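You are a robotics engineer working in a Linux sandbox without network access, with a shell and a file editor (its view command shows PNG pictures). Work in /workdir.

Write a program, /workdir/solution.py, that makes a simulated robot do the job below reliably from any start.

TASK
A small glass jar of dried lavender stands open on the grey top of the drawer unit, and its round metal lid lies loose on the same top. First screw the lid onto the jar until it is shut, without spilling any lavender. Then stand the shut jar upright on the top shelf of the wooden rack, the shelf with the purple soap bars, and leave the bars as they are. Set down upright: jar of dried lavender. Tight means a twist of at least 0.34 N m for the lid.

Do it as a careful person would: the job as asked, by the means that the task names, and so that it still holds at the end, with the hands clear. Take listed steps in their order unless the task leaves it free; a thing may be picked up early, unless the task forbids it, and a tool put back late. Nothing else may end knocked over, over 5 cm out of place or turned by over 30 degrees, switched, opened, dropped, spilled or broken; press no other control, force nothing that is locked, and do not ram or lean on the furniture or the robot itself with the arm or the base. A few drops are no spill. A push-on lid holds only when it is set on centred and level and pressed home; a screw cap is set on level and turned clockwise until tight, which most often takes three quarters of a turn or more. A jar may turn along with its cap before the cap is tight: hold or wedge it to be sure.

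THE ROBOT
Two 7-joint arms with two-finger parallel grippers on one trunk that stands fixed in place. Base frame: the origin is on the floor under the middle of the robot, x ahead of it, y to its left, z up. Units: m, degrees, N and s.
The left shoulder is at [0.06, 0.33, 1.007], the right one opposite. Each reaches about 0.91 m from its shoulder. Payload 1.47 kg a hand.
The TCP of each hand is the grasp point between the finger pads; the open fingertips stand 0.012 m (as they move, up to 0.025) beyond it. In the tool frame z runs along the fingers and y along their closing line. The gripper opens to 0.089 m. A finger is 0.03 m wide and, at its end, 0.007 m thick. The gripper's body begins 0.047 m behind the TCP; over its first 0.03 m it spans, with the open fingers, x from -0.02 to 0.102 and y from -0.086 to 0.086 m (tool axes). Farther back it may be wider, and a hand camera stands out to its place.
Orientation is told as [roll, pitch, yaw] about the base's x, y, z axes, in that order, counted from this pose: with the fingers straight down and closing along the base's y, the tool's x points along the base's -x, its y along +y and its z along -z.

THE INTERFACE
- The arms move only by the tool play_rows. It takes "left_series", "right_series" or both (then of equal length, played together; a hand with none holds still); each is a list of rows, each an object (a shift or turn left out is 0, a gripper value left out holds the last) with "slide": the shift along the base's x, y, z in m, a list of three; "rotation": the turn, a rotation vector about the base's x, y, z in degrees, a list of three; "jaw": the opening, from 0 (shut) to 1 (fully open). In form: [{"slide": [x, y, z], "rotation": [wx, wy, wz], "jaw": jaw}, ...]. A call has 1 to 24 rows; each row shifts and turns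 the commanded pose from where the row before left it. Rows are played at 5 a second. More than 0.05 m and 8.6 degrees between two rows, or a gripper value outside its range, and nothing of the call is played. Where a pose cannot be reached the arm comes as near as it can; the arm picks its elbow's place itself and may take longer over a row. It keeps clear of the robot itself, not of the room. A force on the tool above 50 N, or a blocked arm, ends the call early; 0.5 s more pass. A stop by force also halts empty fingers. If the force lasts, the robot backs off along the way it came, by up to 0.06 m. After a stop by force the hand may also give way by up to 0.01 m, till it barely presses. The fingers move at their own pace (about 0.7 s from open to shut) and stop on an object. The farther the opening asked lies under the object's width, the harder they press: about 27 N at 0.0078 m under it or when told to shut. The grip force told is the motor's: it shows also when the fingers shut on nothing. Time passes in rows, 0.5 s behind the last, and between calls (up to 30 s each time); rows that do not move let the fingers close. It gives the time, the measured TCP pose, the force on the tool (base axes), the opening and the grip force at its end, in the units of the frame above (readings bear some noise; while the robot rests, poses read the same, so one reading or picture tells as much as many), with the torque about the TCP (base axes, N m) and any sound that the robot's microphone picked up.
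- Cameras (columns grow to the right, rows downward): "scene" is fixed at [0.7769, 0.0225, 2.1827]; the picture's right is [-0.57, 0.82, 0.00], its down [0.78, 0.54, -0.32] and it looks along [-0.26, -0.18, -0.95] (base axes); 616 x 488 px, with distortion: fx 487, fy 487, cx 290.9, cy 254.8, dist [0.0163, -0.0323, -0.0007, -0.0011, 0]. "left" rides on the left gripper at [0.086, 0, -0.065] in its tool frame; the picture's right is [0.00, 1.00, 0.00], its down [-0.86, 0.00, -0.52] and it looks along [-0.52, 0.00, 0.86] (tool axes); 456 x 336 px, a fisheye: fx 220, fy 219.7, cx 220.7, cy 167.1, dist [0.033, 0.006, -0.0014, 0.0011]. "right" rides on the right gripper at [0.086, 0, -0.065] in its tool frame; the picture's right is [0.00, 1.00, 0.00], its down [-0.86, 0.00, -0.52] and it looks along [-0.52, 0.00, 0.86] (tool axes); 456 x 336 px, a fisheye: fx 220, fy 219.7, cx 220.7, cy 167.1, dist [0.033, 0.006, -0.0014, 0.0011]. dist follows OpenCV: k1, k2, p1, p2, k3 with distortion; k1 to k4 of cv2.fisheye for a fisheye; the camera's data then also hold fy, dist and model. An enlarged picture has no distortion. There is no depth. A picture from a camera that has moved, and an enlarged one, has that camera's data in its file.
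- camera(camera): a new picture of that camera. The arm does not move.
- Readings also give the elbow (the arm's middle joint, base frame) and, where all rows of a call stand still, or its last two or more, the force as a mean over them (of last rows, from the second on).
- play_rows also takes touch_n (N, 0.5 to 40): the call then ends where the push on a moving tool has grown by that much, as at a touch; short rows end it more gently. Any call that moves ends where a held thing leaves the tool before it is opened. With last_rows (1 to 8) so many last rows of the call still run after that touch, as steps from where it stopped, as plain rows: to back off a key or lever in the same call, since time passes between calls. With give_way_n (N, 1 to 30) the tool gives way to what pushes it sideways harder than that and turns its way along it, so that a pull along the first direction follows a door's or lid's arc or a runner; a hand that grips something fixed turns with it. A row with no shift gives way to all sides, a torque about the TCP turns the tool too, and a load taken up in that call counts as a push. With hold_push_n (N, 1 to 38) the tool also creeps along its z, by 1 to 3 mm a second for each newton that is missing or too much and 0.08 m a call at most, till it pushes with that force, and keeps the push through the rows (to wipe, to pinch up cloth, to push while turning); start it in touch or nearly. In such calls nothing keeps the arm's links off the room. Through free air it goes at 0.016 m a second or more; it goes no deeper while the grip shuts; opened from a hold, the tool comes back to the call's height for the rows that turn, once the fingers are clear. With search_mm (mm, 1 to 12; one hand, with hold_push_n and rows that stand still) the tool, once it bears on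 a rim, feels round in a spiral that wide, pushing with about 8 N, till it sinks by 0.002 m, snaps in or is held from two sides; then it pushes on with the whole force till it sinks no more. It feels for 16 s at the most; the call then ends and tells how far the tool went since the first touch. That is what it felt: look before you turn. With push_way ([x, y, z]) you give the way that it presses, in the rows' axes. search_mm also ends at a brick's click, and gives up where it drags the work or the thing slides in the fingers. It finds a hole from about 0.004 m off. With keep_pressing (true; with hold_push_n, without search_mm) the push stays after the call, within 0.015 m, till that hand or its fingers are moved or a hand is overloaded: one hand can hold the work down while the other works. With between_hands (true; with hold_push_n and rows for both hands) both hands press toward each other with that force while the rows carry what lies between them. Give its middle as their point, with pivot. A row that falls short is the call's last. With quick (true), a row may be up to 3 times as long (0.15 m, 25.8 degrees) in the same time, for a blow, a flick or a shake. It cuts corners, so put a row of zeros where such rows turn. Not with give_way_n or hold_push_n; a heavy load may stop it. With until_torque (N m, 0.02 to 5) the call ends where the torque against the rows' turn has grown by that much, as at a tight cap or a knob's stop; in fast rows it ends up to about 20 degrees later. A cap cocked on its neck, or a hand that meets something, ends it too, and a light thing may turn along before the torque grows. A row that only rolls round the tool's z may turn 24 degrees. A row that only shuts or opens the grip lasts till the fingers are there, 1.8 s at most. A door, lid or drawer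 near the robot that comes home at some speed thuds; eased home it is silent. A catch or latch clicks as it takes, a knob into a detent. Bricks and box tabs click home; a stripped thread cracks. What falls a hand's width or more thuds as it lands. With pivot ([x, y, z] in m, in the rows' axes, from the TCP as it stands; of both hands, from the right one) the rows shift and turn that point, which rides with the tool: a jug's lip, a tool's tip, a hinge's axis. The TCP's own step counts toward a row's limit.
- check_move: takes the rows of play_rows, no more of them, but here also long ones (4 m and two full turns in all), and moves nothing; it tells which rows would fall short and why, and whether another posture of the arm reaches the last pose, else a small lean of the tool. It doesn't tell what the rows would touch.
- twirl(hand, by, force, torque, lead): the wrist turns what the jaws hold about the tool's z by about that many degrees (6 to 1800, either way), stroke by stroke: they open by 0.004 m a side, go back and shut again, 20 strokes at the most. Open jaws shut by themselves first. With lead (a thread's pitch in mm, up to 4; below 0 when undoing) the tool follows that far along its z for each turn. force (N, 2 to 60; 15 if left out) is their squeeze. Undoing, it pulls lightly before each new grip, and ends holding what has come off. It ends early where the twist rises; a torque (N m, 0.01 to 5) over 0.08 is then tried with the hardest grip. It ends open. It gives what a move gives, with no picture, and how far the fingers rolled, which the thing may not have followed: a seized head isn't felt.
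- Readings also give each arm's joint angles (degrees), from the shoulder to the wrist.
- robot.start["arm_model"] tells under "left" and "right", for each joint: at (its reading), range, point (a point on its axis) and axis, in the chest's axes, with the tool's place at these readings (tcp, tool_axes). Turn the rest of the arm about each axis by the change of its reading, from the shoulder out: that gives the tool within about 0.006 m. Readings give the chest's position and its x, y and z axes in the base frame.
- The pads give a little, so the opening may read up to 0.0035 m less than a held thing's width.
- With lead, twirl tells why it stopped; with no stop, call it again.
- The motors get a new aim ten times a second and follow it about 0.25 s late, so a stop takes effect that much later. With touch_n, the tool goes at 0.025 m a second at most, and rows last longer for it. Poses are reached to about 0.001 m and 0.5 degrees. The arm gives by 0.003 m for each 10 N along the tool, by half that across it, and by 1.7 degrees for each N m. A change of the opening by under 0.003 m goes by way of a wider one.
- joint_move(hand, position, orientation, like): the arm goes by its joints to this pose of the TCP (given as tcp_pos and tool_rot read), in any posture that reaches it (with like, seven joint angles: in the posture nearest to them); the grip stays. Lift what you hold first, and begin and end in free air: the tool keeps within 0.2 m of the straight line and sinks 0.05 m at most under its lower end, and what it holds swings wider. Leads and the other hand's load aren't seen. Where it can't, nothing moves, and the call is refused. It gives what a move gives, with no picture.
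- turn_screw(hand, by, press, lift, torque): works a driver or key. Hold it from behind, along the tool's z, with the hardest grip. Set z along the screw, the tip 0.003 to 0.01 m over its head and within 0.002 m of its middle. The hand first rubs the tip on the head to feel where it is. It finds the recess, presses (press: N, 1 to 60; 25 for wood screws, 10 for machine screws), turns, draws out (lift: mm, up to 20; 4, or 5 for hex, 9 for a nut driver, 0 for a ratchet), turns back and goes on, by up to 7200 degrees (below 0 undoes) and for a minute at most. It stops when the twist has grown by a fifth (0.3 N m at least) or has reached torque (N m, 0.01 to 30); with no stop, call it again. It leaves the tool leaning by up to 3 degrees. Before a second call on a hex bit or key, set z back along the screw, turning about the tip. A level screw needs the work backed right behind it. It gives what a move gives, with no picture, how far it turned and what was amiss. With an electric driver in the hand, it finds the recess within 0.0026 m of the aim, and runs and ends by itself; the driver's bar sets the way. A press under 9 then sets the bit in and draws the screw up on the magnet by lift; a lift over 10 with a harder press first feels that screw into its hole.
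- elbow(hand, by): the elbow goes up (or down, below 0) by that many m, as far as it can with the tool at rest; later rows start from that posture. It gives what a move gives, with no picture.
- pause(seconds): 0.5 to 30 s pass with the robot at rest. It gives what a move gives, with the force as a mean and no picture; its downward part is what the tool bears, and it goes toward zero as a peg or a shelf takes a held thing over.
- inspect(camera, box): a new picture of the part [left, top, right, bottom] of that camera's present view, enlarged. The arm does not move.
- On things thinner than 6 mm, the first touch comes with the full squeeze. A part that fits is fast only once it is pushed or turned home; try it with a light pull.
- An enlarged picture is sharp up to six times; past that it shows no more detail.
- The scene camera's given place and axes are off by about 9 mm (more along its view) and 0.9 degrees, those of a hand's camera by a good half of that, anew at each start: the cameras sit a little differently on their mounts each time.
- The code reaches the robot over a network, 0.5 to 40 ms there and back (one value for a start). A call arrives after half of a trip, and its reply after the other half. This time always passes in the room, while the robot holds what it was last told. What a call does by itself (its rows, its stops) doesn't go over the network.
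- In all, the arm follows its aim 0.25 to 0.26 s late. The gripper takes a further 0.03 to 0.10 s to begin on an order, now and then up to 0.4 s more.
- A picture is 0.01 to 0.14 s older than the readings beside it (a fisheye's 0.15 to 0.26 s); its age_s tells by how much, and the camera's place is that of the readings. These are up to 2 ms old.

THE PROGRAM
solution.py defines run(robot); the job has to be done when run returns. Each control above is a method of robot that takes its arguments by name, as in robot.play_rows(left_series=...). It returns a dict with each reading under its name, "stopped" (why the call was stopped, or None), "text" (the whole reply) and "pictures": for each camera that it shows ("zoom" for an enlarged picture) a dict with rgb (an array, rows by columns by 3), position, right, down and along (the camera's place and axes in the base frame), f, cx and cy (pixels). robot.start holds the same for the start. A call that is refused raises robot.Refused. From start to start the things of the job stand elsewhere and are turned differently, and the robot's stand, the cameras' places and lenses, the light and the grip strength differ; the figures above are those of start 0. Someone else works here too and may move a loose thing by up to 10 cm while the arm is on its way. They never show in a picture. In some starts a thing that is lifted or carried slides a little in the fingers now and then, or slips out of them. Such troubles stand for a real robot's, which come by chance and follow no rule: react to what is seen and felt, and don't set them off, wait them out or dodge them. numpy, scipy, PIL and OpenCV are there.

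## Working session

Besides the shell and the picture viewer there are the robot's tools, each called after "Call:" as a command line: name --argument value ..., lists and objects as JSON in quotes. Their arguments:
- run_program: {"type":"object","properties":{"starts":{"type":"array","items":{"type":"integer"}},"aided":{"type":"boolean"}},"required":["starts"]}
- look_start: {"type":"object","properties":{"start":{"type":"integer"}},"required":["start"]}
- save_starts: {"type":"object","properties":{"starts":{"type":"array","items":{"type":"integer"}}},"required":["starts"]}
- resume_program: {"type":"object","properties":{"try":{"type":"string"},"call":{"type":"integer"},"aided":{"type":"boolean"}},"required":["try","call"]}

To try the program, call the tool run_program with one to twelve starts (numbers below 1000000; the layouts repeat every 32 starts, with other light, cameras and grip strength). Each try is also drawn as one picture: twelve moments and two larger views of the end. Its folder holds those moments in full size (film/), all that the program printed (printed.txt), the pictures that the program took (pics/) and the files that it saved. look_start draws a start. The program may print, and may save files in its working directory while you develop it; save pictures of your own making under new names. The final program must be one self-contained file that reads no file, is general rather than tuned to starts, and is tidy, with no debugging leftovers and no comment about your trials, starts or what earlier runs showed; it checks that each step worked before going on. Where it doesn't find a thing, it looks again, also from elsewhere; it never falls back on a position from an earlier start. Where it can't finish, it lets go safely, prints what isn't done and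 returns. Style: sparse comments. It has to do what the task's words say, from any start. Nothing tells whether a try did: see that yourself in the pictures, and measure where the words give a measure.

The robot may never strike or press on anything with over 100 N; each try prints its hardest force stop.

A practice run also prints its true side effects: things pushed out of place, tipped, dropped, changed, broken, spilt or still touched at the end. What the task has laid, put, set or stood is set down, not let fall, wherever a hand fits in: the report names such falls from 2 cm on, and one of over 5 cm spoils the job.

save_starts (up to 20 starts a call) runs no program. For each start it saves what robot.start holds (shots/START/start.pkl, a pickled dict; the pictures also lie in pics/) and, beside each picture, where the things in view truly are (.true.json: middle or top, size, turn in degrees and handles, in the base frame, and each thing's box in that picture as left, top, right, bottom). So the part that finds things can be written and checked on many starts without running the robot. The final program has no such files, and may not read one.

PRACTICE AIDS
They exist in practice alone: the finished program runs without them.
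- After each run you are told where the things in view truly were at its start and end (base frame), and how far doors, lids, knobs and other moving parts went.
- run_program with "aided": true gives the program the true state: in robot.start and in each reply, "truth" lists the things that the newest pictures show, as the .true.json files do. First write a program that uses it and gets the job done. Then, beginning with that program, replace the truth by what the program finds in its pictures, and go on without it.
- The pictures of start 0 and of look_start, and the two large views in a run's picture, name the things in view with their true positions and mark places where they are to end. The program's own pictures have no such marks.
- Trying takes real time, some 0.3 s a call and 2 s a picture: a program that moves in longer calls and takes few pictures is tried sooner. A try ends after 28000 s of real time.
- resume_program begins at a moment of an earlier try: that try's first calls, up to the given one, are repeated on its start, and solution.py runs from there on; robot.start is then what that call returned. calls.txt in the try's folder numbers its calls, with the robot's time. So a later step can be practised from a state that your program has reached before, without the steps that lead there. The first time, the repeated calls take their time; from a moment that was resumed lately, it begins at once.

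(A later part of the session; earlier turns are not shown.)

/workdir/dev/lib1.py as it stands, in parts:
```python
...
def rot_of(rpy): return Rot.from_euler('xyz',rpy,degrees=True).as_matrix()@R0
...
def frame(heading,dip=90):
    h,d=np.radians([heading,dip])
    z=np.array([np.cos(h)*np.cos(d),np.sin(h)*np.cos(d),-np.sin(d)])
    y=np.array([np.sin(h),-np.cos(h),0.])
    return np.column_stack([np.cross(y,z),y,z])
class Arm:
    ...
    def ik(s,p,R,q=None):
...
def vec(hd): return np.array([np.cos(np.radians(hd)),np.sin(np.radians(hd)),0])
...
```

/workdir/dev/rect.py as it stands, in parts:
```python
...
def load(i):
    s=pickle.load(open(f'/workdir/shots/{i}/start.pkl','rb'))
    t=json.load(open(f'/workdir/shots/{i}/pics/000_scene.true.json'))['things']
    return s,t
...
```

View /workdir/dev/t.png

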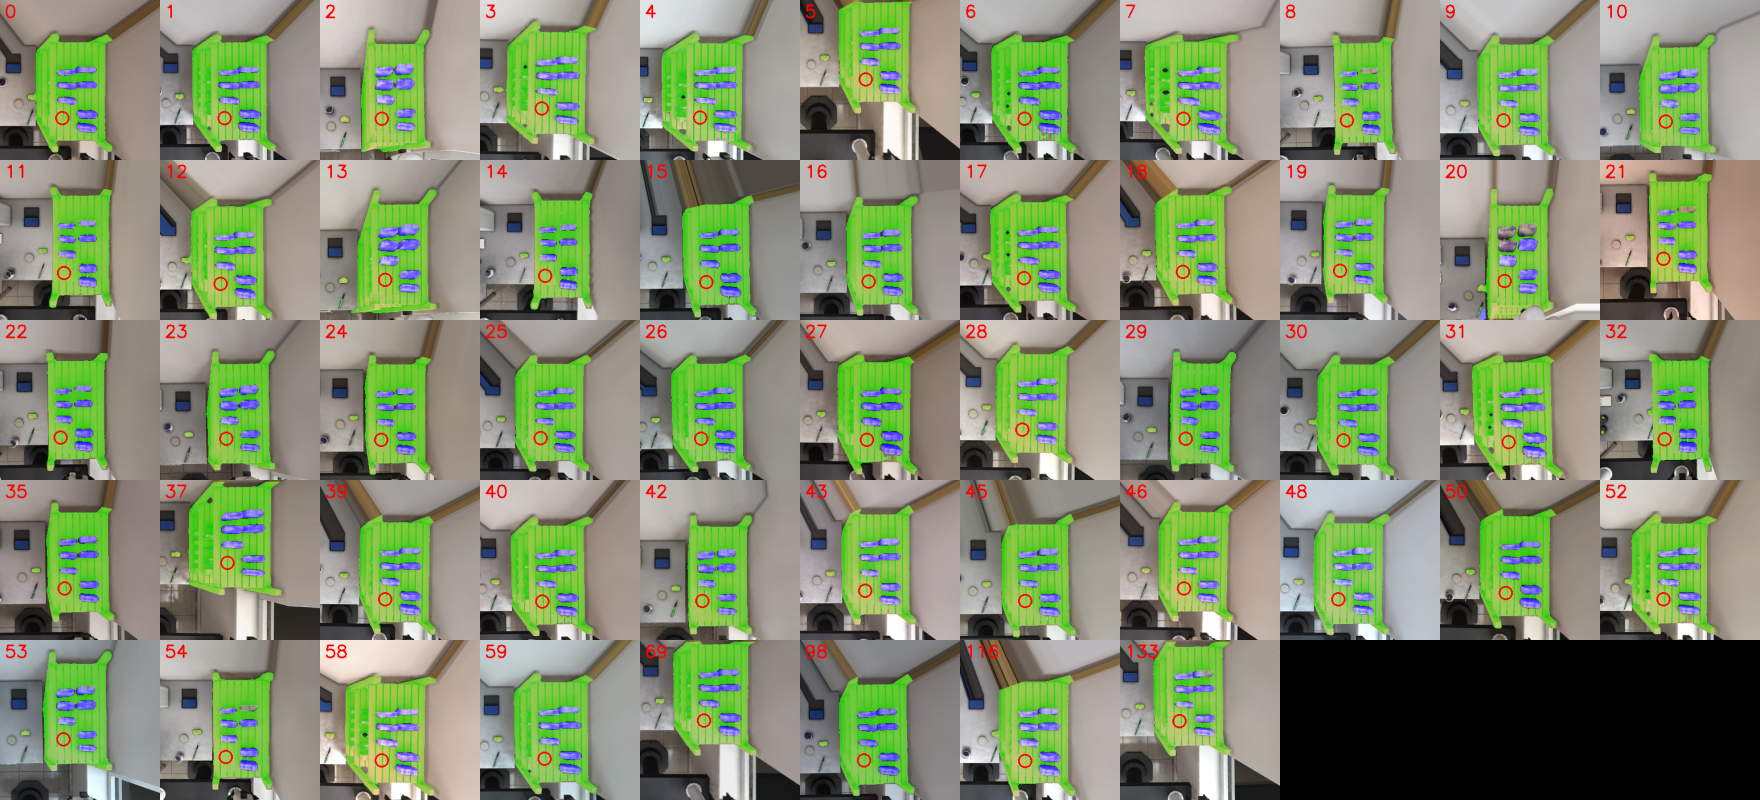

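```bash
cd /workdir/dev; cat > tk.py <<'EOF'
from lib1 import *
import pickle,time
s=pickle.load(open('../shots/0/start.pkl','rb'))
L,R=Arm(s,'left'),Arm(s,'right')
print(np.degrees(R.lim).round().T)
print([k for k in s]); print({k:v for k,v in s['pictures']['left'].items() if k!='rgb'})
def f(q): return None if q is None else np.degrees(q[[1,3,5]]).round().astype(int).tolist()
def at(A,r,z,dip,hd=40):
    p=A.pts[0]+r*vec(hd); p[2]=z; return f(A.ik(p,frame(hd,dip)))
for r in (0.42,0.46,0.5,0.54,0.58,0.62,0.7,0.78,0.82):
    print(r,'d8',at(R,r,0.945,8),'d8 hi',at(R,r,0.977,8),'d30',at(R,r,1.09,30),'d35',at(R,r,0.968,35),'top35',at(R,r,1.345,35),'top28',at(R,r,1.345,28))
for z in (0.925,0.972,1.04,1.118):
    print(z,[(dip,max(r for r in np.arange(0.5,0.9,0.01) if at(L,r,z,dip,-20)).round(2).item()) for dip in (90,80,70,60)])
for i in (1,2,5,9,133):
    s=pickle.load(open(f'../shots/{i}/start.pkl','rb')); print(s['left_tcp_pos'],s['left_joint angles'],s['right_joint angles'], rot_of(s['left_tool_rot']).T@(np.array(s['pictures']['left']['position'])-s['left_tcp_pos']))
EOF
python tk.py
```

```text
[[-175. -116. -175.   -3. -175.  -95. -175.]
 [ 175.  118.  175.  181.  175.  178.  175.]]
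['stopped', 'text', 't', 'left_tcp_pos', 'left_tool_rot', 'left_ft_force', 'left_ft_torque', 'left_grip_width', 'left_grip_force', 'left_joint angles', 'left_elbow', 'right_tcp_pos', 'right_tool_rot', 'right_ft_force', 'right_ft_torque', 'right_grip_width', 'right_grip_force', 'right_joint angles', 'right_elbow', 'chest position', 'chest axes', 'pictures', 'arm_model']
{'position': array([0.2404, 0.3304, 1.2942]), 'right': array([-0.0015,  1.    ,  0.0012]), 'down': array([0.856 , 0.0008, 0.5171]), 'along': array([ 0.5171,  0.0019, -0.856 ]), 'f': 220.0, 'cx': 220.7, 'cy': 167.1, 'fy': 219.7, 'dist': array([ 0.033 ,  0.006 , -0.0014,  0.0011]), 'model': 'fisheye', 'age_s': 0.186}
0.42 d8 None d8 hi [12, 172, -86] d30 [-44, 165, 0] d35 [-25, 172, -23] top35 [-38, 115, 48] top28 [-42, 122, 38]
0.46 d8 [24, 163, -89] d8 hi [14, 165, -81] d30 [-33, 158, -5] d35 [-15, 165, -25] top35 [-31, 111, 46] top28 [-35, 118, 35]
0.5 d8 [26, 155, -83] d8 hi [17, 158, -77] d30 [-24, 152, -8] d35 [-7, 157, -25] top35 [-24, 106, 44] top28 [-28, 113, 32]
0.54 d8 [28, 148, -78] d8 hi [21, 150, -73] d30 [-15, 144, -9] d35 [0, 149, -24] top35 [-17, 99, 43] top28 [-20, 107, 31]
0.58 d8 [31, 140, -73] d8 hi [25, 142, -69] d30 [-7, 137, -9] d35 [6, 141, -22] top35 [-9, 92, 42] top28 [-13, 101, 30]
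0.62 d8 [34, 132, -68] d8 hi [29, 134, -64] d30 [0, 129, -8] d35 [12, 133, -20] top35 [-1, 84, 43] top28 [-5, 93, 30]
0.7 d8 [43, 114, -58] d8 hi [38, 115, -55] d30 [14, 110, -5] d35 [24, 114, -13] top35 [18, 59, 48] top28 [12, 72, 34]
0.78 d8 [53, 92, -47] d8 hi [49, 94, -44] d30 [29, 88, 2] d35 [38, 92, -5] top35 None top28 None
0.82 d8 [60, 79, -40] d8 hi [56, 80, -38] d30 [38, 74, 8] d35 [46, 78, 1] top35 None top28 None
0.925 [(90, 0.7), (80, 0.74), (70, 0.79), (60, 0.83)]
0.972 [(90, 0.68), (80, 0.73), (70, 0.78), (60, 0.82)]
1.04 [(90, 0.66), (80, 0.71), (70, 0.75), (60, 0.8)]
1.118 [(90, 0.61), (80, 0.67), (70, 0.72), (60, 0.77)]
[0.3269, 0.3303, 1.2296] [81.3, -48.5, -32.4, 97.6, -28.5, 122.7, -137.9] [60.4, -40.2, -28.5, 99.1, -20.0, 116.0, -151.2] [ 0.0869  0.0002 -0.0647]
[0.3267, 0.33, 1.2295] [81.3, -48.5, -32.4, 97.6, -28.5, 122.7, -137.9] [60.4, -40.2, -28.5, 99.1, -20.0, 116.0, -151.2] [ 0.0864  0.0005 -0.0647]
[0.3272, 0.3303, 1.2296] [87.1, -51.3, -32.7, 97.0, -31.0, 125.1, -133.8] [60.4, -40.2, -28.5, 99.1, -20.0, 116.0, -151.2] [ 0.0864  0.0001 -0.0644]
[0.3269, 0.3299, 1.2296] [81.3, -48.5, -32.4, 97.6, -28.5, 122.7, -137.9] [60.4, -40.2, -28.5, 99.1, -20.0, 116.0, -151.2] [ 0.0862  0.0005 -0.0647]
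[0.3271, 0.3303, 1.2295] [87.1, -51.3, -32.7, 97.0, -31.0, 125.1, -133.8] [60.4, -40.2, -28.5, 99.1, -20.0, 116.0, -151.2] [ 0.0861  0.0001 -0.0648]
```

```bash
cd /workdir/dev; cat > sol.py <<'EOF'
"""Screw the lid onto the lavender jar, then stand the jar on the rack's top shelf.

The left hand measures, fetches and turns; the right hand holds the jar and shelves it.
"""
import cv2
import numpy as np
from scipy import ndimage
from scipy.spatial.transform import Rotation

TABLE_Z, SHELF_Z, BAR_H = 0.90, 1.25, 0.06
JAR_R, JAR_H, MOUTH_R = 0.034, 0.093, 0.0225
LID_R, LID_H = 0.029, 0.015
SHUT_H = 0.097
LEAD = 0.0045 / 360
FULL_OPEN = 0.089
TRAVEL_Z = TABLE_Z + 0.14
VIEW_RANGE = 0.19
TIGHT = 0.47
UP = np.array([0.0, 0.0, 1.0])
TOOL_ZERO = np.diag([-1.0, 1.0, -1.0])
STILL = [{}, {}]

RADIUS = {'jar': JAR_R, 'lid': LID_R}
TOP_Z = {'jar': TABLE_Z + JAR_H, 'lid': TABLE_Z + LID_H}
GRASP_Z = {'jar': TABLE_Z + 0.072, 'lid': TABLE_Z + 0.0245}


class Setback(Exception):
    """A step did not turn out as planned."""


# Geometry

def level(heading):
    return np.array([np.cos(np.radians(heading)), np.sin(np.radians(heading)), 0.0])


def point(place, z):
    return np.array([place[0], place[1], z])


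def apart(a, b):
    return float(np.hypot(a[0] - b[0], a[1] - b[1]))


def frame(heading, dip=90, roll=0):
    """Tool axes with the fingers dipping along the heading and, unrolled, the camera on top."""
    z = level(heading) * np.cos(np.radians(dip)) - UP * np.sin(np.radians(dip))
    y = level(heading - 90)
    axes = np.column_stack([np.cross(y, z), y, z])
    return axes @ Rotation.from_euler('z', -roll, degrees=True).as_matrix()


def track(corners, count=12):
    return np.vstack([np.linspace(a, b, count) for a, b in zip(corners, corners[1:])])


class Arm:
    """Kinematics of one arm, with a preference for the upright, elbow-up posture."""

    def __init__(self, start, side):
        model = start['arm_model'][side]
        origin, chest = np.array(start['chest position']), np.array(start['chest axes']).T
        self.zero, self.limits = np.radians(model['at']), np.radians(model['range'])
        self.points = np.array(model['point']) @ chest.T + origin
        self.axes = np.array(model['axis']) @ chest.T
        self.axes /= np.linalg.norm(self.axes, axis=1, keepdims=True)
        self.tcp = chest @ model['tcp'] + origin
        self.tool = chest @ Rotation.from_matrix(np.array(model['tool_axes']).T).as_matrix()

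    def forward(self, angles):
        turns = Rotation.from_rotvec(self.axes * (angles - self.zero)[:, None]).as_matrix()
        turn, shift, points, axes = np.eye(3), np.zeros(3), [], []
        for joint, axis, own in zip(self.points, self.axes, turns):
            points.append(turn @ joint + shift)
            axes.append(turn @ axis)
            turn = turn @ own
            shift = points[-1] - turn @ joint
        return turn @ self.tcp + shift, turn @ self.tool, np.array(points), np.array(axes)

    def solve(self, position, axes):
        out = position - self.points[0]
        angles = np.array([np.arctan2(out[1], out[0]) * self.axes[0, 2], 0.2, 0, 1.5, 0,
                           np.arcsin(np.clip(-axes[2, 2], -1, 1)) - 0.2, 0])
        for count in range(60):
            tcp, tool, points, joints = self.forward(angles)
            error = np.r_[position - tcp, 0.3 * Rotation.from_matrix(axes @ tool.T).as_rotvec()]
            if count > 30 and np.linalg.norm(error) < 2e-4:
                return np.degrees(angles)
            jacobian = np.vstack([np.cross(joints, tcp - points).T, 0.3 * joints.T])
            pull = np.array([0, 0, 1e-4, 0, 2.5e-5, 0, 0]) * (count < 30)
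            step = np.linalg.solve(jacobian.T @ jacobian + np.diag(pull + 3e-5),
                                   jacobian.T @ error - pull * angles)
            angles = angles + step * min(1, 0.4 / max(abs(step).max(), 1e-9))
            angles = np.clip(angles, self.limits[:, 0] + 0.05, self.limits[:, 1] - 0.05)
        return None


# Vision

def project(cam, points):
    rel = np.atleast_2d(points) - cam['position']
    x, y, z = (rel @ np.asarray(cam[k]) for k in ('right', 'down', 'along'))
    if cam.get('model') == 'fisheye':
        r = np.maximum(np.hypot(x, y), 1e-9)
        angle = np.arctan2(r, z)
        scale = angle * np.polyval([*cam['dist'][::-1], 1], angle ** 2) / r
        a, b = x * scale, y * scale
    else:
        a, b = x / np.maximum(z, 1e-3), y / np.maximum(z, 1e-3)
        if cam.get('model'):
            k1, k2, p1, p2, k3 = cam['dist']
            r2 = np.minimum(a * a + b * b, 1.5)
            gain = np.polyval([k3, k2, k1, 1], r2)
            a, b = (a * gain + 2 * p1 * a * b + p2 * (r2 + 2 * a * a),
                    b * gain + p1 * (r2 + 2 * b * b) + 2 * p2 * a * b)
    return np.column_stack([cam['cx'] + cam['f'] * a, cam['cy'] + cam.get('fy', cam['f']) * b])


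def shifted(cam, shift):
    return {**cam, 'position': cam['position'] + shift}


class Plan:
    """A picture redrawn on a level plane: rows run along x, columns along y."""

    def __init__(self, cam, centre, half, z, cell):
        self.cell = cell
        self.origin = np.asarray(centre[:2], float) - half
        steps = np.arange(0, 2 * half + cell / 2, cell)
        self.x, self.y = np.meshgrid(self.origin[0] + steps, self.origin[1] + steps, indexing='ij')
        points = np.column_stack([self.x.ravel(), self.y.ravel(), np.full(self.x.size, z)])
        u, v = project(cam, points).astype(np.float32).T.reshape(2, *self.x.shape)
        rows, columns = cam['rgb'].shape[:2]
        self.seen = (u > 1) & (v > 1) & (u < columns - 2) & (v < rows - 2)
        rgb = cv2.remap(np.asarray(cam['rgb'], np.float32), u, v, cv2.INTER_LINEAR,
                        borderMode=cv2.BORDER_REPLICATE)
        self.rgb = rgb  #DBG
        log = np.log(rgb + 12)
        self.light = log.mean(axis=2)
        self.red = log[..., 0] - log[..., 1]
        self.blue = log[..., 2] - log[..., 1]

    def balance(self, where):
        where = where & self.seen
        if where.any():
            for channel in (self.light, self.red, self.blue):
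                channel -= np.median(channel[where])

    def best(self, score):
        return self.origin + self.cell * np.array(np.unravel_index(score.argmax(), score.shape))

    def away(self, place):
        return np.hypot(self.x - place[0], self.y - place[1])

    def at(self, layer, points):
        index = np.moveaxis((np.asarray(points)[..., :2] - self.origin) / self.cell, -1, 0)
        return ndimage.map_coordinates(layer, index, order=1, mode='nearest')

    def room(self, mask):
        return ndimage.distance_transform_edt(~mask) * self.cell

    def mean_over(self, layer, radius):
        size = 2 * int(round(radius / self.cell)) + 1
        disc = cv2.getStructuringElement(cv2.MORPH_ELLIPSE, (size, size)).astype(np.float32)
        return cv2.filter2D(layer.astype(np.float32), -1, disc / disc.sum())

    def slopes(self, layer, blur):
        return [ndimage.gaussian_filter(layer, blur / self.cell, order) for order in ((1, 0), (0, 1))]


def table_plan(cam, z, near=None):
    if near is None:
        plan = Plan(cam, (0.72, 0.16), 0.40, z, 0.002)
        plan.balance(plan.away((0.70, 0.08)) < 0.13)
    else:
        plan = Plan(cam, near, 0.16, z, 0.002)
        plan.balance((plan.away(near) < 0.11) & (plan.x > near[0] - 0.02))
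    plan.seen &= plan.y > -0.15
    return plan


def spot_lid(cam, z, near=None):
    """The middle of a plain bright disc of the lid's size, or None."""
    plan = table_plan(cam, z, near)
    along_x, along_y = plan.slopes(plan.light, 0.0015)
    rays = []
    for heading in range(0, 360, 15):
        c, s, _ = level(heading)
        fall = -(c * along_x + s * along_y) - 1.5 * abs(c * along_y - s * along_x)
        shift = np.rint(-np.array([c, s]) * LID_R / plan.cell).astype(int)
        rays.append(np.roll(ndimage.maximum_filter(fall, 3), shift, (0, 1)))
    light = plan.mean_over(plan.light, 0.02)
    mottle = np.sqrt(np.maximum(plan.mean_over(plan.light ** 2, 0.02) - light ** 2, 0))
    plain = (light > -0.6) & (mottle < 0.12) & (plan.mean_over(plan.blue, 0.02) < 0.05) & plan.seen
    score = np.sort(rays, axis=0)[2:12].mean(axis=0) * plain
    dbg('   spot_lid', plan.best(score), round(score.max(), 3))  #DBG
    return plan.best(score) if score.max() > 0.03 else None


def spot_jar(cam, near=None):
    """The middle of a patch of dark violet, or None."""
    plan = table_plan(cam, TABLE_Z + JAR_H / 2, near)
    red, blue = (ndimage.gaussian_filter(c, 1.0) for c in (plan.red, plan.blue))
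    violet = (blue > 0.13) & (red > -0.05 * blue) & (red < blue) & (plan.light < -0.25) & plan.seen
    score = plan.mean_over(violet, 0.02)
    dbg('   spot_jar', plan.best(score), round(score.max(), 3))  #DBG
    if score.max() < 0.25:
        return None
    patch = violet & (plan.away(plan.best(score)) < 0.04)
    return np.array([plan.x[patch].mean(), plan.y[patch].mean()])


def fit_circle(cam, guess, z, kind):
    """Middle, radius and strength of the lid's outline or of the inner edge of the jar's rim."""
    plan = Plan(cam, guess, 0.042, z, 0.00025)
    rays = np.array([level(heading)[:2] for heading in range(0, 360, 5)])
    radii = np.arange(0.012, 0.040, 0.0001)
    middle, radius = np.array(guess[:2]), LID_R if kind == 'lid' else MOUTH_R
    for span, spread, step in ((0.005, 0.002, 0.0004), (0.0006, 0.0005, 0.0001)):
        ring = middle + radii[:, None, None] * rays
        light, blue = (ndimage.gaussian_filter(plan.at(layer, ring), (4, 0.5), (1, 0), mode='nearest') * 4
                       for layer in (plan.light, plan.blue))
        if kind == 'lid':
            edge = np.tanh(-light / 0.06)
        else:
            edge = 0.4 * np.tanh(abs(light) / 0.03) + 0.6 * np.tanh(-blue / 0.02)
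        trials = np.stack(np.meshgrid(*[np.arange(-s, s + step / 2, step) for s in (span, span, spread)]), -1)
        trials = trials.reshape(-1, 3)
        along = trials[:, :2] @ rays.T
        reach = along + np.sqrt((radius + trials[:, 2:]) ** 2 + along ** 2
                                - (trials[:, :2] ** 2).sum(axis=1, keepdims=True))
        score = edge[np.rint((reach - radii[0]) / 0.0001).astype(int), np.arange(len(rays))].mean(axis=1)
        middle, radius = middle + trials[score.argmax(), :2], radius + trials[score.argmax(), 2]
    return middle, radius, score.max()


class Table:
    """The bare part of the grey top and its front edge, from the scene camera."""

    def __init__(self, cam, places):
        self.plan = plan = table_plan(cam, TABLE_Z)
        slope = np.linalg.norm([plan.slopes(layer, 0.003)
                                for layer in (plan.light, 1.5 * plan.red, 1.5 * plan.blue)], axis=(0, 1))
        smooth = ndimage.binary_opening((slope < 0.028) & plan.seen & (plan.light > -0.6), iterations=5)
        labels, _ = ndimage.label(smooth)
        middle = labels[(plan.away((0.70, 0.08)) < 0.13) & smooth]
        if not middle.size:
            raise Setback('the grey top is not in view')
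        bare = labels == np.bincount(middle).argmax()
        columns = bare.any(axis=0) & (abs(plan.y[0] - 0.1) < 0.15)
        self.edge = np.quantile(plan.x[bare.argmax(axis=0)[columns], 0], 0.3) - 0.01
        bare |= (plan.x < self.edge + 0.025) & plan.seen
        for kind, place in places.items():
            lean = (place - cam['position'][:2]) * (TOP_Z[kind] - TABLE_Z) / (cam['position'][2] - TOP_Z[kind])
            for share in (0, 0.5, 1):
                bare |= plan.away(place + share * lean) < RADIUS[kind] + 0.02
        self.clear = plan.room(~bare)
        self.places = places

    def room(self, points, kind):
        """Distance from each point to the nearest thing other than the one being handled."""
        other = 'lid' if kind == 'jar' else 'jar'
        points = np.asarray(points)[..., :2]
        beside = np.linalg.norm(points - self.places[other], axis=-1) - RADIUS[other] - 0.005
        return np.minimum(self.plan.at(self.clear, points), beside)


def spot_on_shelf(cam):
    """A place on the wood among the soap bars that is well clear of each of them, or None."""
    plan = Plan(cam, (0.76, -0.32), 0.42, SHELF_Z + BAR_H / 2, 0.003)
    blue = plan.mean_over(plan.blue, 0.006)
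    tint = np.quantile(blue[abs(plan.y + 0.32) < 0.16], 0.2)
    wood = ndimage.binary_closing((blue < tint + 0.2) & plan.seen, iterations=3)
    inside = plan.room(plan.room(wood) > 0.035) > 0.035
    labels, _ = ndimage.label(ndimage.binary_opening(inside & ~wood & (blue > tint + 0.3), iterations=3))
    bars = (labels > 0) & (np.bincount(labels.ravel())[labels] * plan.cell ** 2 > 0.0014)
    if not bars.any():
        return None
    x, y = plan.x[bars], plan.y[bars]
    among = (plan.x > x.min()) & (plan.x < x.max()) & (plan.y > y.min()) & (plan.y < y.max())
    score = np.minimum(plan.room(bars), 0.077) - 0.03 * plan.away((x.mean(), y.mean()))
    score[~among | (plan.room(~wood) < JAR_R + 0.02)] = 0
    return plan.best(score) if score.max() > 0.055 else None


# Motion

class Link:
    """The robot and its newest readings."""

    def __init__(self, robot):
        self.robot, self.state = robot, robot.start

    def call(self, control, **arguments):
        try:
            self.state = getattr(self.robot, control)(**arguments)
        except self.robot.Refused as refusal:
            raise Setback(f'{control} was refused: {refusal}') from refusal
        trace(control, arguments, self.state)  #DBG
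        return self.state

    def picture(self, camera):
        return self.call('camera', camera=camera)['pictures'][camera]


class Hand:
    def __init__(self, link, side):
        self.link, self.side = link, side
        self.arm = Arm(link.state, side)
        self.shoulder = self.arm.points[0]
        self.lens = self.axes.T @ (link.state['pictures'][side]['position'] - self.position) if side in link.state['pictures'] else np.array([0.0863, 0, -0.0647])

    def read(self, name):
        return np.array(self.link.state[f'{self.side}_{name}'])

    @property
    def position(self):
        return self.read('tcp_pos')

    @property
    def axes(self):
        return Rotation.from_euler('xyz', self.read('tool_rot'), degrees=True).as_matrix() @ TOOL_ZERO

    def heading(self, place):
        return np.degrees(np.arctan2(place[1] - self.shoulder[1], place[0] - self.shoulder[0]))

    def reaches(self, position, axes):
        return self.arm.solve(position + 0.012 * level(self.heading(position)), axes) is not None

    def holds(self, kind):
        return self.read('grip_force') > 5 and abs(self.read('grip_width') - 2 * RADIUS[kind] + 0.001) < 0.003

    def play(self, rows, **options):
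        """Plays the rows; tells whether a touch or twist that was asked for ended them."""
        for first in range(0, len(rows), 24):
            stopped = self.link.call('play_rows', **{f'{self.side}_series': rows[first:first + 24]},
                                     **options)['stopped']
            if stopped and ('as was asked' in stopped or 'amount asked' in stopped):
                return True
            if stopped:
                raise Setback(f'the {self.side} hand was stopped: {stopped}')
        return False

    def move(self, position, axes=None, step=0.03, opening=None, **options):
        slide = position - self.position
        turn = np.zeros(3) if axes is None else Rotation.from_matrix(axes @ self.axes.T).as_rotvec(degrees=True)
        count = int(max(np.linalg.norm(slide) / step, np.linalg.norm(turn) / 8)) + 1
        row = {'slide': (slide / count).tolist(), 'rotation': (turn / count).tolist()}
        if opening is not None:
            row['jaw'] = opening / FULL_OPEN
        return self.play([row] * count + STILL, **options)

    def settle(self, position, axes):
        for _ in range(3):
            if np.linalg.norm(position - self.position) < 0.0004:
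                break
            self.move(position, axes)
        if np.linalg.norm(position - self.position) > 0.003:
            raise Setback(f'the {self.side} hand did not get to its place')

    def approach(self, position, axes):
        if self.move(position, axes, step=0.005, touch_n=4):
            raise Setback(f'the {self.side} hand met something on its way in')

    def rise(self, z):
        if self.position[2] < z - 0.004:
            self.move(point(self.position, z))

    def open(self, opening=FULL_OPEN):
        self.play([{'jaw': opening / FULL_OPEN}] + STILL)

    def grip(self, kind):
        self.play([{'jaw': 0}] + STILL)
        if not self.holds(kind):
            raise Setback(f'the {self.side} hand did not get hold of the {kind}')

    def jump(self, position, axes):
        angles = self.arm.solve(np.asarray(position), axes)
        if angles is None:
            raise Setback(f'a pose is out of the {self.side} arm\'s reach')
        orientation = Rotation.from_matrix(axes @ TOOL_ZERO).as_euler('xyz', degrees=True)
        stopped = self.link.call('joint_move', hand=self.side, position=np.asarray(position).tolist(),
                                 orientation=orientation.tolist(), like=angles.tolist())['stopped']
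        if stopped:
            raise Setback(f'the {self.side} arm was stopped: {stopped}')

    def swing(self, position, dip):
        """Goes round the shoulder in short joint moves, which keep the elbow up and off the room."""
        fingers = self.axes[:, 2]
        start, end = (np.array([self.heading(p), apart(p, self.shoulder), p[2], d]) for p, d in
                      ((self.position, np.degrees(np.arcsin(np.clip(-fingers[2], -1, 1)))), (position, dip)))
        turn, out, up, tilt = abs(end - start)
        count = int(max(turn / 12, np.hypot(out, up) / 0.08, tilt / 15)) + 1
        for heading, radius, z, slope in np.linspace(start, end, count + 1)[1:]:
            self.jump(point(self.shoulder + radius * level(heading), z), frame(heading, slope))


# The job

class Job:
    def __init__(self, robot):
        self.link = Link(robot)
        self.left, self.right = Hand(self.link, 'left'), Hand(self.link, 'right')
        self.left_home = point(self.left.shoulder + 0.27 * level(0), 1.23)
        self.right_home = point(self.right.shoulder + 0.37 * level(43), 1.15)
        self.lens_error = None
        self.scene_error = np.zeros(3)
        self.places = {}
        self.table = None

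    def unfold(self):
        self.left.jump(self.left_home, frame(-90))
        self.left.jump(self.left_home + [0.04, 0, -0.03], frame(0))

    def scene(self, share=1.0):
        return shifted(self.link.picture('scene'), share * self.scene_error)

    def view_pose(self, target, roll):
        """A pose that has the target straight ahead of the left camera, as steeply as the arm allows."""
        for dip in (90, 80, 70, 60, 50):
            axes = frame(self.left.heading(target), dip, roll)
            position = target - axes @ (self.left.lens + VIEW_RANGE * UP)
            if self.left.reaches(position, axes):
                return position, axes
        raise Setback('a thing is too far off to be looked at')

    def left_picture(self):
        cam = self.link.picture('left')
        return shifted(cam, self.lens_shift())

    def lens_shift(self):
        return np.zeros(3) if self.lens_error is None else self.left.axes[:, :2] @ self.lens_error

    def sight(self, kind, guess, top, roll=0):
        """Brings the left camera over the thing and returns the middle and radius of its top."""
        for _ in range(4):
            position, axes = self.view_pose(point(guess, top), roll)
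            self.left.rise(TRAVEL_Z)
            self.left.move(position, axes)
            cam = self.left_picture()
            found = spot_lid(cam, top, guess) if kind == 'lid' else spot_jar(cam, guess)
            if found is None:
                break
            centred, guess = apart(found, guess) < 0.012, found
            if centred:
                middle = project(cam, point(found, top))[0]
                half = cam['f'] * 0.045 / VIEW_RANGE
                box = np.rint([*(middle - half), *(middle + half)]).astype(int).tolist()
                zoom = self.link.call('inspect', camera='left', box=box)['pictures']['zoom']
                zoom = shifted(zoom, self.lens_shift())
                middle, radius, strength = fit_circle(zoom, found, top, kind)
                keep(kind, cam, zoom, found, top, middle, radius, strength, self.link.state)  #DBG
                if strength > 0.35:
                    return middle, radius
        raise Setback(f'the {kind} was not found by the hand camera')

    def calibrate(self, guess):
        """Finds how the left camera sits on its mount from three rolled views of the lid."""
        self.lens_error = None
        rows, seen = [], []
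        for roll in (-45, 45, 0):
            guess, _ = self.sight('lid', guess, TOP_Z['lid'], roll)
            axes = self.left.axes
            effect = axes[:2, :2] - np.outer(axes[:2, 2], axes[2, :2]) / axes[2, 2]
            rows.append(np.hstack([np.eye(2), -effect]))
            seen.append(guess)
        rows, seen = np.vstack(rows), np.hstack(seen)
        solution = np.linalg.lstsq(rows, seen, rcond=None)[0]
        dbg('calibrate', solution * 1000, (rows @ solution - seen) * 1000)  #DBG
        if abs(rows @ solution - seen).max() > 0.001:
            raise Setback('the lid moved while it was measured')
        self.lens_error = solution[2:]
        return solution[:2]

    def survey(self):
        cam = self.scene()
        rough = {'lid': spot_lid(cam, TOP_Z['lid']), 'jar': spot_jar(cam)}
        if rough['lid'] is None or rough['jar'] is None:
            raise Setback('not seen')
        lid = self.calibrate(rough['lid'])
        error = lid - rough['lid']
        jar, _ = self.sight('jar', rough['jar'] + error, TOP_Z['jar'])
        dbg('scene error', error, jar - rough['jar'])  #DBG
        if apart(error, jar - rough['jar']) > 0.015:
            raise Setback('something was moved since the scene was seen')
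        error = point((error + jar - rough['jar']) / 2, 0)
        self.scene_error = self.scene_error + error
        self.places = {'lid': lid, 'jar': jar}
        self.table = Table(shifted(cam, error), self.places)
        dbg('edge', self.table.edge)  #DBG

    def grasp_axes(self, kind, dips):
        """The reachable grasp with the most room round fingers, knuckles and camera."""
        place = self.places[kind]
        outline = np.array([[0, 0.045, 0], [0, -0.045, 0], [0, 0.075, -0.05], [0, -0.075, -0.05],
                            [0.06, 0, -0.06], [0.1, 0.02, -0.06], [0.1, -0.02, -0.06]])
        options = []
        for dip in dips:
            limit = 90 if dip == 90 else 45
            for turn in range(-limit, limit + 1, 15):
                axes = frame(self.left.heading(place) + turn, dip)
                room = np.minimum(self.table.room(point(place, 0) + outline @ axes.T, kind), 0.03)
                options.append((room @ [3, 3, 1, 1, 0.5, 0.5, 0.5] - 1e-4 * abs(turn) - 8e-4 * (90 - dip), axes))
        for _, axes in sorted(options, key=lambda option: -option[0]):
            if self.left.reaches(point(place, max(GRASP_Z[kind] + 0.07, TRAVEL_Z - 0.01)), axes):
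                return axes
        return None

    def take(self, kind, axes):
        """Grips the thing from above and returns where its middle lies from the TCP."""
        place, left = self.places[kind], self.left
        grasp = point(place, GRASP_Z[kind])
        if kind == 'lid':
            tip = 0.022 * axes[:, 2]
            grasp = point(place, GRASP_Z[kind] - 0.022 + 0.015 * axes[2, 0]) - tip
        left.move(point(grasp, TRAVEL_Z), axes, opening=min(FULL_OPEN, 2 * RADIUS[kind] + 0.021))
        left.settle(point(grasp, TRAVEL_Z), axes)
        left.approach(grasp, axes)
        left.settle(grasp, axes)
        left.grip(kind)
        offset = point(place - left.position[:2], 0)
        return offset - axes[:, 1] * (offset @ axes[:, 1])

    def work_place(self):
        """Near the front edge, where the right wrist can hang below the top while it holds the jar."""
        jar, edge = self.places['jar'], self.table.edge
        options = [np.array([edge + 0.053, y]) for y in np.arange(0.08, 0.25, 0.01)]
        if 0.043 < jar[0] - edge < 0.063 and 0.07 < jar[1] < 0.25:
            options.append(jar)

        def merit(place):
            lane = track([place, place - 0.06 * level(self.right.heading(place))[:2]])
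            return min(self.table.room(lane, 'jar').min(), 0.08) - 0.02 * apart(place, jar) + 0.005 * (place is jar)
        return max(options, key=merit)

    def lid_place(self):
        """A bare place that the left hand reaches with its fingers straight down."""
        lid, plan = self.places['lid'], self.table.plan
        score = np.minimum(self.table.room(np.stack([plan.x, plan.y], -1), 'lid'), 0.09) - 0.05 * plan.away(lid)
        score[(plan.away(self.left.shoulder) > 0.635) | (plan.x < self.table.edge + 0.04)] = -1
        return plan.best(score)

    def shift(self, kind, goal):
        """Moves the thing to the goal just above the top, round whatever lies in between."""
        axes = self.grasp_axes(kind, (90, 80, 70, 60))
        if axes is None:
            raise Setback(f'the {kind} is out of reach')
        start, left = self.places[kind], self.left
        need = RADIUS[kind] + 0.015
        free = min(need, *self.table.room([start, goal], kind))
        turns = [(start + goal) / 2 + (x, y) for x in np.arange(-0.12, 0.13, 0.02) for y in np.arange(-0.12, 0.13, 0.02)]
        turns = [via for via in turns if via[0] >= min(start[0], goal[0])
                 and apart(via, left.shoulder) <= max(apart(start, left.shoulder), apart(goal, left.shoulder))]

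        def merit(via):
            room = np.minimum(self.table.room(track([start, via, goal]), kind), need)
            return room.min() + room.mean() - 0.02 * (apart(start, via) + apart(via, goal))
        via = max(turns, key=merit)
        tight = self.table.room(track([start, via, goal]), kind).min() < min(free, RADIUS[kind]) - 0.002
        dbg('shift', kind, start, via, goal, free, tight, axes[:, 2], axes[:, 0])  #DBG
        offset = self.take(kind, axes)
        rest = left.position[2]
        height = rest + (0.035 if tight else 0.005)
        left.move(point(left.position, height), step=0.005)
        for corner in (via, goal):
            left.move(point(corner, height) - offset, axes, step=0.012)
        if not left.holds(kind):
            raise Setback(f'the {kind} slipped from the left hand')
        left.move(point(left.position, rest - 0.008), step=0.002, touch_n=2.5)
        left.open(min(FULL_OPEN, 2 * RADIUS[kind] + 0.021))
        left.rise(TRAVEL_Z)
        self.places[kind] = goal

    def arrange(self):
        """Gets the jar to where the right hand can hold it, and the lid within upright reach."""
        goal = self.work_place()
        if goal is not self.places['jar']:
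            self.shift('jar', goal)
            self.places['jar'], _ = self.sight('jar', goal, TOP_Z['jar'])
            if apart(self.places['jar'], goal) > 0.01:
                raise Setback('the jar is not where it was put')
        if self.grasp_axes('lid', (90,)) is None:
            self.shift('lid', self.lid_place())

    def set_lid(self):
        left, jar = self.left, self.places['jar']
        self.places['lid'], _ = self.sight('lid', self.places['lid'], TOP_Z['lid'])
        axes = self.grasp_axes('lid', (90,))
        if axes is None:
            raise Setback('the lid is out of upright reach')
        offset = axes.T @ self.take('lid', axes)
        rest = left.position[2]
        truth(self.link, 'left')  #DBG
        left.rise(TRAVEL_Z - 0.005)
        axes = frame(left.heading(jar))
        left.move(point(jar, TRAVEL_Z - 0.005) - 0.086 * axes[:, 0], axes)
        seen = spot_jar(self.left_picture(), jar)
        dbg('check', seen, jar)  #DBG
        if seen is None or apart(seen, jar) > 0.006:
            raise Setback('the jar has been moved')
        axes = frame(self.right.heading(jar))
        over = point(jar, rest + JAR_H + 0.003) - axes @ offset
        left.move(point(over, TRAVEL_Z - 0.005), axes)
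        left.move(over, axes, step=0.005)
        left.settle(over, axes)
        truth(self.link, 'left')  #DBG
        touched = left.move(over - 0.022 * UP, step=0.0015, touch_n=2.5)
        dbg('SEAT', touched, round((left.position[2] - rest) * 1000, 1))  #DBG
        truth(self.link, 'left')  #DBG
        if not touched or left.position[2] - rest > JAR_H - 0.008:
            raise Setback('the lid did not sit down on the neck')

    def hold_jar(self):
        right, jar = self.right, self.places['jar']
        heading = right.heading(jar)
        axes = frame(heading, 8)
        grasp, along = point(jar, TABLE_Z + 0.045) - 0.005 * level(heading), axes[:, 2]
        if apart(right.position, self.right_home) > 0.05:
            right.move(self.right_home + 0.05 * UP)
        right.jump(self.right_home, frame(43))
        right.swing(grasp - 0.13 * along + 0.13 * UP, 30)
        right.swing(grasp - 0.09 * along + 0.02 * UP, 8)
        right.move(grasp - 0.06 * along, axes)
        right.settle(grasp - 0.06 * along, axes)
        right.approach(grasp, axes)
        right.settle(grasp, axes)
        right.grip('jar')
        truth(self.link, 'left')  #DBG

    def twist(self):
        """The clockwise torque on the lid, as both wrists feel it."""
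        readings = []
        for _ in range(3):
            self.link.call('pause', seconds=0.5)
            readings += [self.left.read('ft_torque')[2], -self.right.read('ft_torque')[2]]
        dbg('twist', readings)  #DBG
        return np.mean(readings)

    def screw(self):
        left, jar = self.left, self.places['jar']
        middle = self.right.heading(jar)
        turned = 0

        def azimuth():
            return np.degrees(np.arctan2(left.axes[1, 0], left.axes[0, 0]))

        def regrip():
            left.open(0.07)
            grasp, axes = point(jar, TABLE_Z + SHUT_H + 0.006), frame(middle + 50)
            left.move(grasp, axes)
            left.settle(grasp, axes)
            left.grip('lid')
        for _ in range(8):
            before = azimuth()
            count = int((before - middle + 50) / 5)
            snug = left.play([{'rotation': [0, 0, -5]}] * count, until_torque=0.18, hold_push_n=3)
            turned += before - azimuth()
            dbg('turned', turned, snug)  #DBG
            if snug:
                break
            regrip()
        else:
            raise Setback('the lid turns without getting tight')
        regrip()
        for _ in range(20):
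            left.play([{'rotation': [0, 0, -1.5], 'slide': [0, 0, -1.5 * LEAD]}] * 2)
            if self.twist() > TIGHT:
                truth(self.link, 'left')  #DBG
                return
        raise Setback('the lid did not get tight')

    def park_left(self):
        self.left.rise(TRAVEL_Z + 0.04)
        self.left.move(self.left_home + [0.04, 0, -0.03], frame(0))

    def shelve(self):
        right, jar = self.right, self.places['jar']
        spot = spot_on_shelf(self.scene(0.85))
        dbg('spot', spot)  #DBG
        if spot is None:
            raise Setback('no free place was seen on the top shelf')
        height, dip = 0.068, 35
        axes = frame(right.heading(jar), dip)
        right.open()
        right.move(point(jar, TABLE_Z + height), axes, step=0.005)
        right.settle(point(jar, TABLE_Z + height), axes)
        right.grip('jar')
        truth(self.link, 'right')  #DBG
        right.move(right.position + 0.04 * UP, step=0.008)
        over = point(spot, SHELF_Z + height + 0.03)
        column = point((jar[0], spot[1] + 0.26), over[2])
        right.swing(point(jar, TABLE_Z + height + 0.1), dip)
        right.swing(column, dip)
        right.swing(over, dip)
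        truth(self.link, 'right')  #DBG
        if not right.holds('jar'):
            raise Setback('the jar slipped from the right hand')
        if not right.move(over - 0.045 * UP, step=0.003, touch_n=4):
            raise Setback('the shelf was not felt')
        dbg('PLACED', right.position[2] - SHELF_Z - height)  #DBG
        right.open(0.084)
        right.move(right.position - 0.07 * right.axes[:, 2] + 0.02 * UP, step=0.01)
        truth(self.link, 'right')  #DBG
        truth(self.link, 'scene')  #DBG

    def do(self):
        self.unfold()
        for attempt in range(3):
            try:
                self.survey()
                break
            except Setback as e:
                print('setback', e)
                self.park_left()
        self.arrange()
        self.set_lid()
        self.hold_jar()
        self.screw()
        self.left.open(0.075)
        self.park_left()
        self.shelve()


def run(robot):
    try:
        Job(robot).do()
        print('DONE')
    except Setback as setback:
        print(f'Not done: {setback}.')
    finally:  #DBG
        pickle.dump(KEPT, open('looks.pkl', 'wb'))  #DBG
EOF
cat > dbg.py <<'EOF'


import pickle
np.set_printoptions(precision=4, suppress=True, linewidth=170)
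KEPT = []
N = [0]
def dbg(*a): print(*a)
def things(state):
    for t in state.get('truth') or []:
        if t['name'].startswith(('jar', 'lid')): print('      T', t['name'][:3], t['centre'], 'yaw', t['yaw'], 'tilt', t['tilt'], t['foot_top_z'])
def truth(link, cam):
    if 'truth' in link.robot.start: things(link.call('camera', camera=cam))
def keep(kind, cam, zoom, found, top, middle, radius, strength, state):
    print('   fit', kind, found, middle, round(radius, 4), round(strength, 2)); things(state)
    KEPT.append((kind, cam, zoom, found, top, middle, radius, strength))
def trace(control, a, r):
    N[0] += 1
    if control in ('camera', 'inspect', 'pause'): return
    h = a.get('hand') or ('left' if 'left_series' in a else 'right')
    print(N[0], control[0], h[0], r['t'], r[h+'_tcp_pos'], r[h+'_tool_rot'], np.round(r[h+'_joint angles']).astype(int), 'w', r[h+'_grip_width'], r[h+'_grip_force'], r.get(h+'_mean force', r[h+'_ft_force']), r[h+'_ft_torque'])
    for l in r['text'].split('\n'):
        if l.strip() and not l.startswith(('t:', 'left_', 'right_', 'chest', 'left joints', 'right joints', 'hardest', 'stops so')): print('   >', l[:200])
EOF
cat > mk.sh <<'EOF'
#!/bin/bash
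cd /workdir/dev
if [ "$1" = final ]; then grep -v '#DBG' sol.py > ../solution.py; else cat sol.py dbg.py > ../solution.py; fi
python -m pyflakes ../solution.py 2>/dev/null; python -m py_compile ../solution.py
EOF
chmod +x mk.sh; ./mk.sh
```

```text
(no output)
```

Call:
run_program --starts '[9]' --aided true

```text
start 9: the program crashed; ended at 5 s after 3 calls; force stops 0; side effects: none; picture: runs/014_start9/film.png
truly, at the start (base frame, m): jar of lavender middle [0.451, 0.181, 0.946], turned 88.0 degrees; top shelf of the curing rack top [0.69, -0.325, 1.25], turned -90.0 degrees; lavender soap bar middle [0.502, -0.36, 1.281], turned -95.0 degrees; lavender soap bar middle [0.573, -0.361, 1.281], turned -90.0 degrees; charcoal swirl soap bar middle [0.506, -0.358, 1.031], turned -91.0 degrees; charcoal swirl soap bar middle [0.5, -0.247, 1.031], turned -92.0 degrees; charcoal swirl soap bar middle [0.58, -0.36, 1.031], turned -85.0 degrees; charcoal swirl soap bar middle [0.572, -0.247, 1.031], turned -84.0 degrees; lavender soap bar middle [0.647, -0.254, 1.281], turned -95.0 degrees; round charcoal soap middle [0.49, 0.336, 0.912], turned -20.0 degrees; round charcoal soap middle [0.49, 0.42, 0.912], turned -90.0 degrees; charcoal swirl soap bar middle [0.649, -0.254, 1.031], turned -87.0 degrees; round charcoal soap middle [0.57, 0.328, 0.912], turned 120.0 degrees; lavender soap bar middle [0.73, -0.36, 1.281], turned -90.0 degrees; round charcoal soap middle [0.57, 0.412, 0.912], turned 50.0 degrees; lavender soap bar middle [0.726, -0.253, 1.281], turned -93.0 degrees
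truly, at the end (base frame, m): jar of lavender middle [0.451, 0.181, 0.946], turned 88.0 degrees; top shelf of the curing rack top [0.69, -0.325, 1.25], turned -90.0 degrees; lavender soap bar middle [0.502, -0.36, 1.281], turned -95.0 degrees; lavender soap bar middle [0.573, -0.361, 1.281], turned -90.0 degrees; charcoal swirl soap bar middle [0.506, -0.358, 1.031], turned -91.0 degrees; charcoal swirl soap bar middle [0.5, -0.247, 1.031], turned -92.0 degrees; round charcoal soap middle [0.49, 0.336, 0.912], turned -20.0 degrees; charcoal swirl soap bar middle [0.58, -0.36, 1.031], turned -85.0 degrees; round charcoal soap middle [0.49, 0.42, 0.912], turned -90.0 degrees; charcoal swirl soap bar middle [0.572, -0.247, 1.031], turned -84.0 degrees; lavender soap bar middle [0.647, -0.254, 1.281], turned -95.0 degrees; round charcoal soap middle [0.57, 0.328, 0.912], turned 120.0 degrees; round charcoal soap middle [0.57, 0.412, 0.912], turned 50.0 degrees; charcoal swirl soap bar middle [0.649, -0.254, 1.031], turned -87.0 degrees; lavender soap bar middle [0.73, -0.36, 1.281], turned -90.0 degrees; lavender soap bar middle [0.726, -0.253, 1.281], turned -93.0 degrees
1 j l 2.3 [0.3303, 0.3301, 1.2301] [-0.1, 0.1, 90.3] [  0 -30   0 100   0 110 -90] w 0.0887 0.0 [0.5, 0.8, -0.1] [0.0, -0.01, 0.0]
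2 j l 4.8 [0.3697, 0.3297, 1.1998] [-0.3, 0.0, 180.0] [ -2 -26   1 103   0 103   0] w 0.0887 0.1 [0.4, -0.1, 0.1] [0.03, -0.01, -0.02]
   spot_lid [0.556 0.056] 0.101
   spot_jar [0.432 0.18 ] 0.946
Traceback (most recent call last):
  File "solution.py", line 727, in run
    Job(robot).do()
    ~~~~~~~~~~~~~^^
  File "solution.py", line 711, in do
    self.survey()
    ~~~~~~~~~~~^^
  File "solution.py", line 481, in survey
    lid = self.calibrate(rough['lid'])
  File "solution.py", line 463, in calibrate
    guess, _ = self.sight('lid', guess, TOP_Z['lid'], roll)
               ~~~~~~~~~~^^^^^^^^^^^^^^^^^^^^^^^^^^^^^^^^^^
  File "solution.py", line 439, in sight
    self.left.rise(TRAVEL_Z)
    ~~~~~~~~~~~~~~^^^^^^^^^^
  File "solution.py", line 367, in rise
    if self.position[2] < z - 0.004:
       ^^^^^^^^^^^^^
  File "solution.py", line 319, in position
    return self.read('tcp_pos')
           ~~~~~~~~~^^^^^^^^^^^
  File "solution.py", line 315, in read
    return np.array(self.link.state[f'{self.side}_{name}'])
                    ~~~~~~~~~~~~~~~^^^^^^^^^^^^^^^^^^^^^^^
KeyError: 'left_tcp_pos'
```

```bash
cd /workdir/dev; python - <<'EOF'
s=open('sol.py').read()
s=s.replace("""            self.state = getattr(self.robot, control)(**arguments)
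""","""            reply = getattr(self.robot, control)(**arguments)
""").replace("""        trace(control, arguments, self.state)  #DBG
        return self.state
""","""        self.state = {**self.state, **reply}
        trace(control, arguments, reply)  #DBG
        return reply
""").replace("self.robot, self.state = robot, robot.start","self.robot, self.state = robot, dict(robot.start)")
open('sol.py','w').write(s)
s=open('dbg.py').read()
s=s.replace("def dbg(*a): print(*a)","""LOG = open('log.txt', 'w', buffering=1)
_print = print
def print(*a):
    _print(*a, file=LOG)
    if str(a[0]).startswith(('setback', 'Not done', 'DONE', 'Done', 'SEAT', 'PLACED', 'Trying')): _print(*a)
def dbg(*a): print(*a)""")
open('dbg.py','w').write(s)
EOF
./mk.sh
```

```text
(no output)
```

Call:
run_program --starts '[9]' --aided true

```text
start 9: the program crashed; ended at 31 s after 26 calls; force stops 0; side effects: none; picture: runs/015_start9/film.png
truly, at the start (base frame, m): jar of lavender middle [0.451, 0.181, 0.946], turned 88.0 degrees; top shelf of the curing rack top [0.69, -0.325, 1.25], turned -90.0 degrees; lavender soap bar middle [0.502, -0.36, 1.281], turned -95.0 degrees; lavender soap bar middle [0.573, -0.361, 1.281], turned -90.0 degrees; charcoal swirl soap bar middle [0.506, -0.358, 1.031], turned -91.0 degrees; charcoal swirl soap bar middle [0.5, -0.247, 1.031], turned -92.0 degrees; charcoal swirl soap bar middle [0.58, -0.36, 1.031], turned -85.0 degrees; charcoal swirl soap bar middle [0.572, -0.247, 1.031], turned -84.0 degrees; lavender soap bar middle [0.647, -0.254, 1.281], turned -95.0 degrees; round charcoal soap middle [0.49, 0.336, 0.912], turned -20.0 degrees; round charcoal soap middle [0.49, 0.42, 0.912], turned -90.0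 degrees; charcoal swirl soap bar middle [0.649, -0.254, 1.031], turned -87.0 degrees; round charcoal soap middle [0.57, 0.328, 0.912], turned 120.0 degrees; lavender soap bar middle [0.73, -0.36, 1.281], turned -90.0 degrees; round charcoal soap middle [0.57, 0.412, 0.912], turned 50.0 degrees; lavender soap bar middle [0.726, -0.253, 1.281], turned -93.0 degrees
truly, at the end (base frame, m): jar of lavender middle [0.451, 0.181, 0.946], turned 88.0 degrees; top shelf of the curing rack top [0.69, -0.325, 1.25], turned -90.0 degrees; lavender soap bar middle [0.502, -0.36, 1.281], turned -95.0 degrees; lavender soap bar middle [0.573, -0.361, 1.281], turned -90.0 degrees; charcoal swirl soap bar middle [0.506, -0.358, 1.031], turned -91.0 degrees; charcoal swirl soap bar middle [0.5, -0.247, 1.031], turned -92.0 degrees; round charcoal soap middle [0.49, 0.336, 0.912], turned -20.0 degrees; round charcoal soap middle [0.49, 0.42, 0.912], turned -90.0 degrees; charcoal swirl soap bar middle [0.58, -0.36, 1.031], turned -85.0 degrees; charcoal swirl soap bar middle [0.572, -0.247, 1.031], turned -84.0 degrees; lavender soap bar middle [0.647, -0.254, 1.281], turned -95.0 degrees; round charcoal soap middle [0.57, 0.328, 0.912], turned 120.0 degrees; round charcoal soap middle [0.57, 0.412, 0.912], turned 50.0 degrees; charcoal swirl soap bar middle [0.649, -0.254, 1.031], turned -87.0 degrees; lavender soap bar middle [0.73, -0.36, 1.281], turned -90.0 degrees; lavender soap bar middle [0.726, -0.253, 1.281], turned -93.0 degrees
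truly, parts that move: top base unit drawer slides from 0 (shut) to 475 (open) mm: 0 at the start, 0 to 0 on the way, 0 at the end
setback inspect was refused: -6 is not a number from 0 to 336
setback inspect was refused: -8 is not a number from 0 to 336
setback inspect was refused: -5 is not a number from 0 to 336
Traceback (most recent call last):
  File "solution.py", line 728, in run
    Job(robot).do()
    ~~~~~~~~~~~~~^^
  File "solution.py", line 717, in do
    self.arrange()
    ~~~~~~~~~~~~^^
  File "solution.py", line 578, in arrange
    goal = self.work_place()
  File "solution.py", line 528, in work_place
    jar, edge = self.places['jar'], self.table.edge
                ~~~~~~~~~~~^^^^^^^
KeyError: 'jar'
```

```bash
cd /workdir/dev; python - <<'EOF'
s=open('sol.py').read()
s=s.replace("""                box = np.rint([*(middle - half), *(middle + half)]).astype(int).tolist()
""","""                box = np.clip([middle - half, middle + half], 0, cam['rgb'].shape[1::-1]).astype(int).ravel().tolist()
""")
s=s.replace("position = target - axes @ (self.left.lens + VIEW_RANGE * UP)","position = target - axes @ (self.left.lens + [-0.01, 0, VIEW_RANGE])")
s=s.replace("centred, guess = apart(found, guess) < 0.012, found","centred, guess = apart(found, guess) < 0.01, found")
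open('sol.py','w').write(s)
EOF
grep -n "np.clip(\[middle\|VIEW_RANGE\])" sol.py; ./mk.sh
```

```text
424:            position = target - axes @ (self.left.lens + [-0.01, 0, VIEW_RANGE])
450:                box = np.clip([middle - half, middle + half], 0, cam['rgb'].shape[1::-1]).astype(int).ravel().tolist()
```

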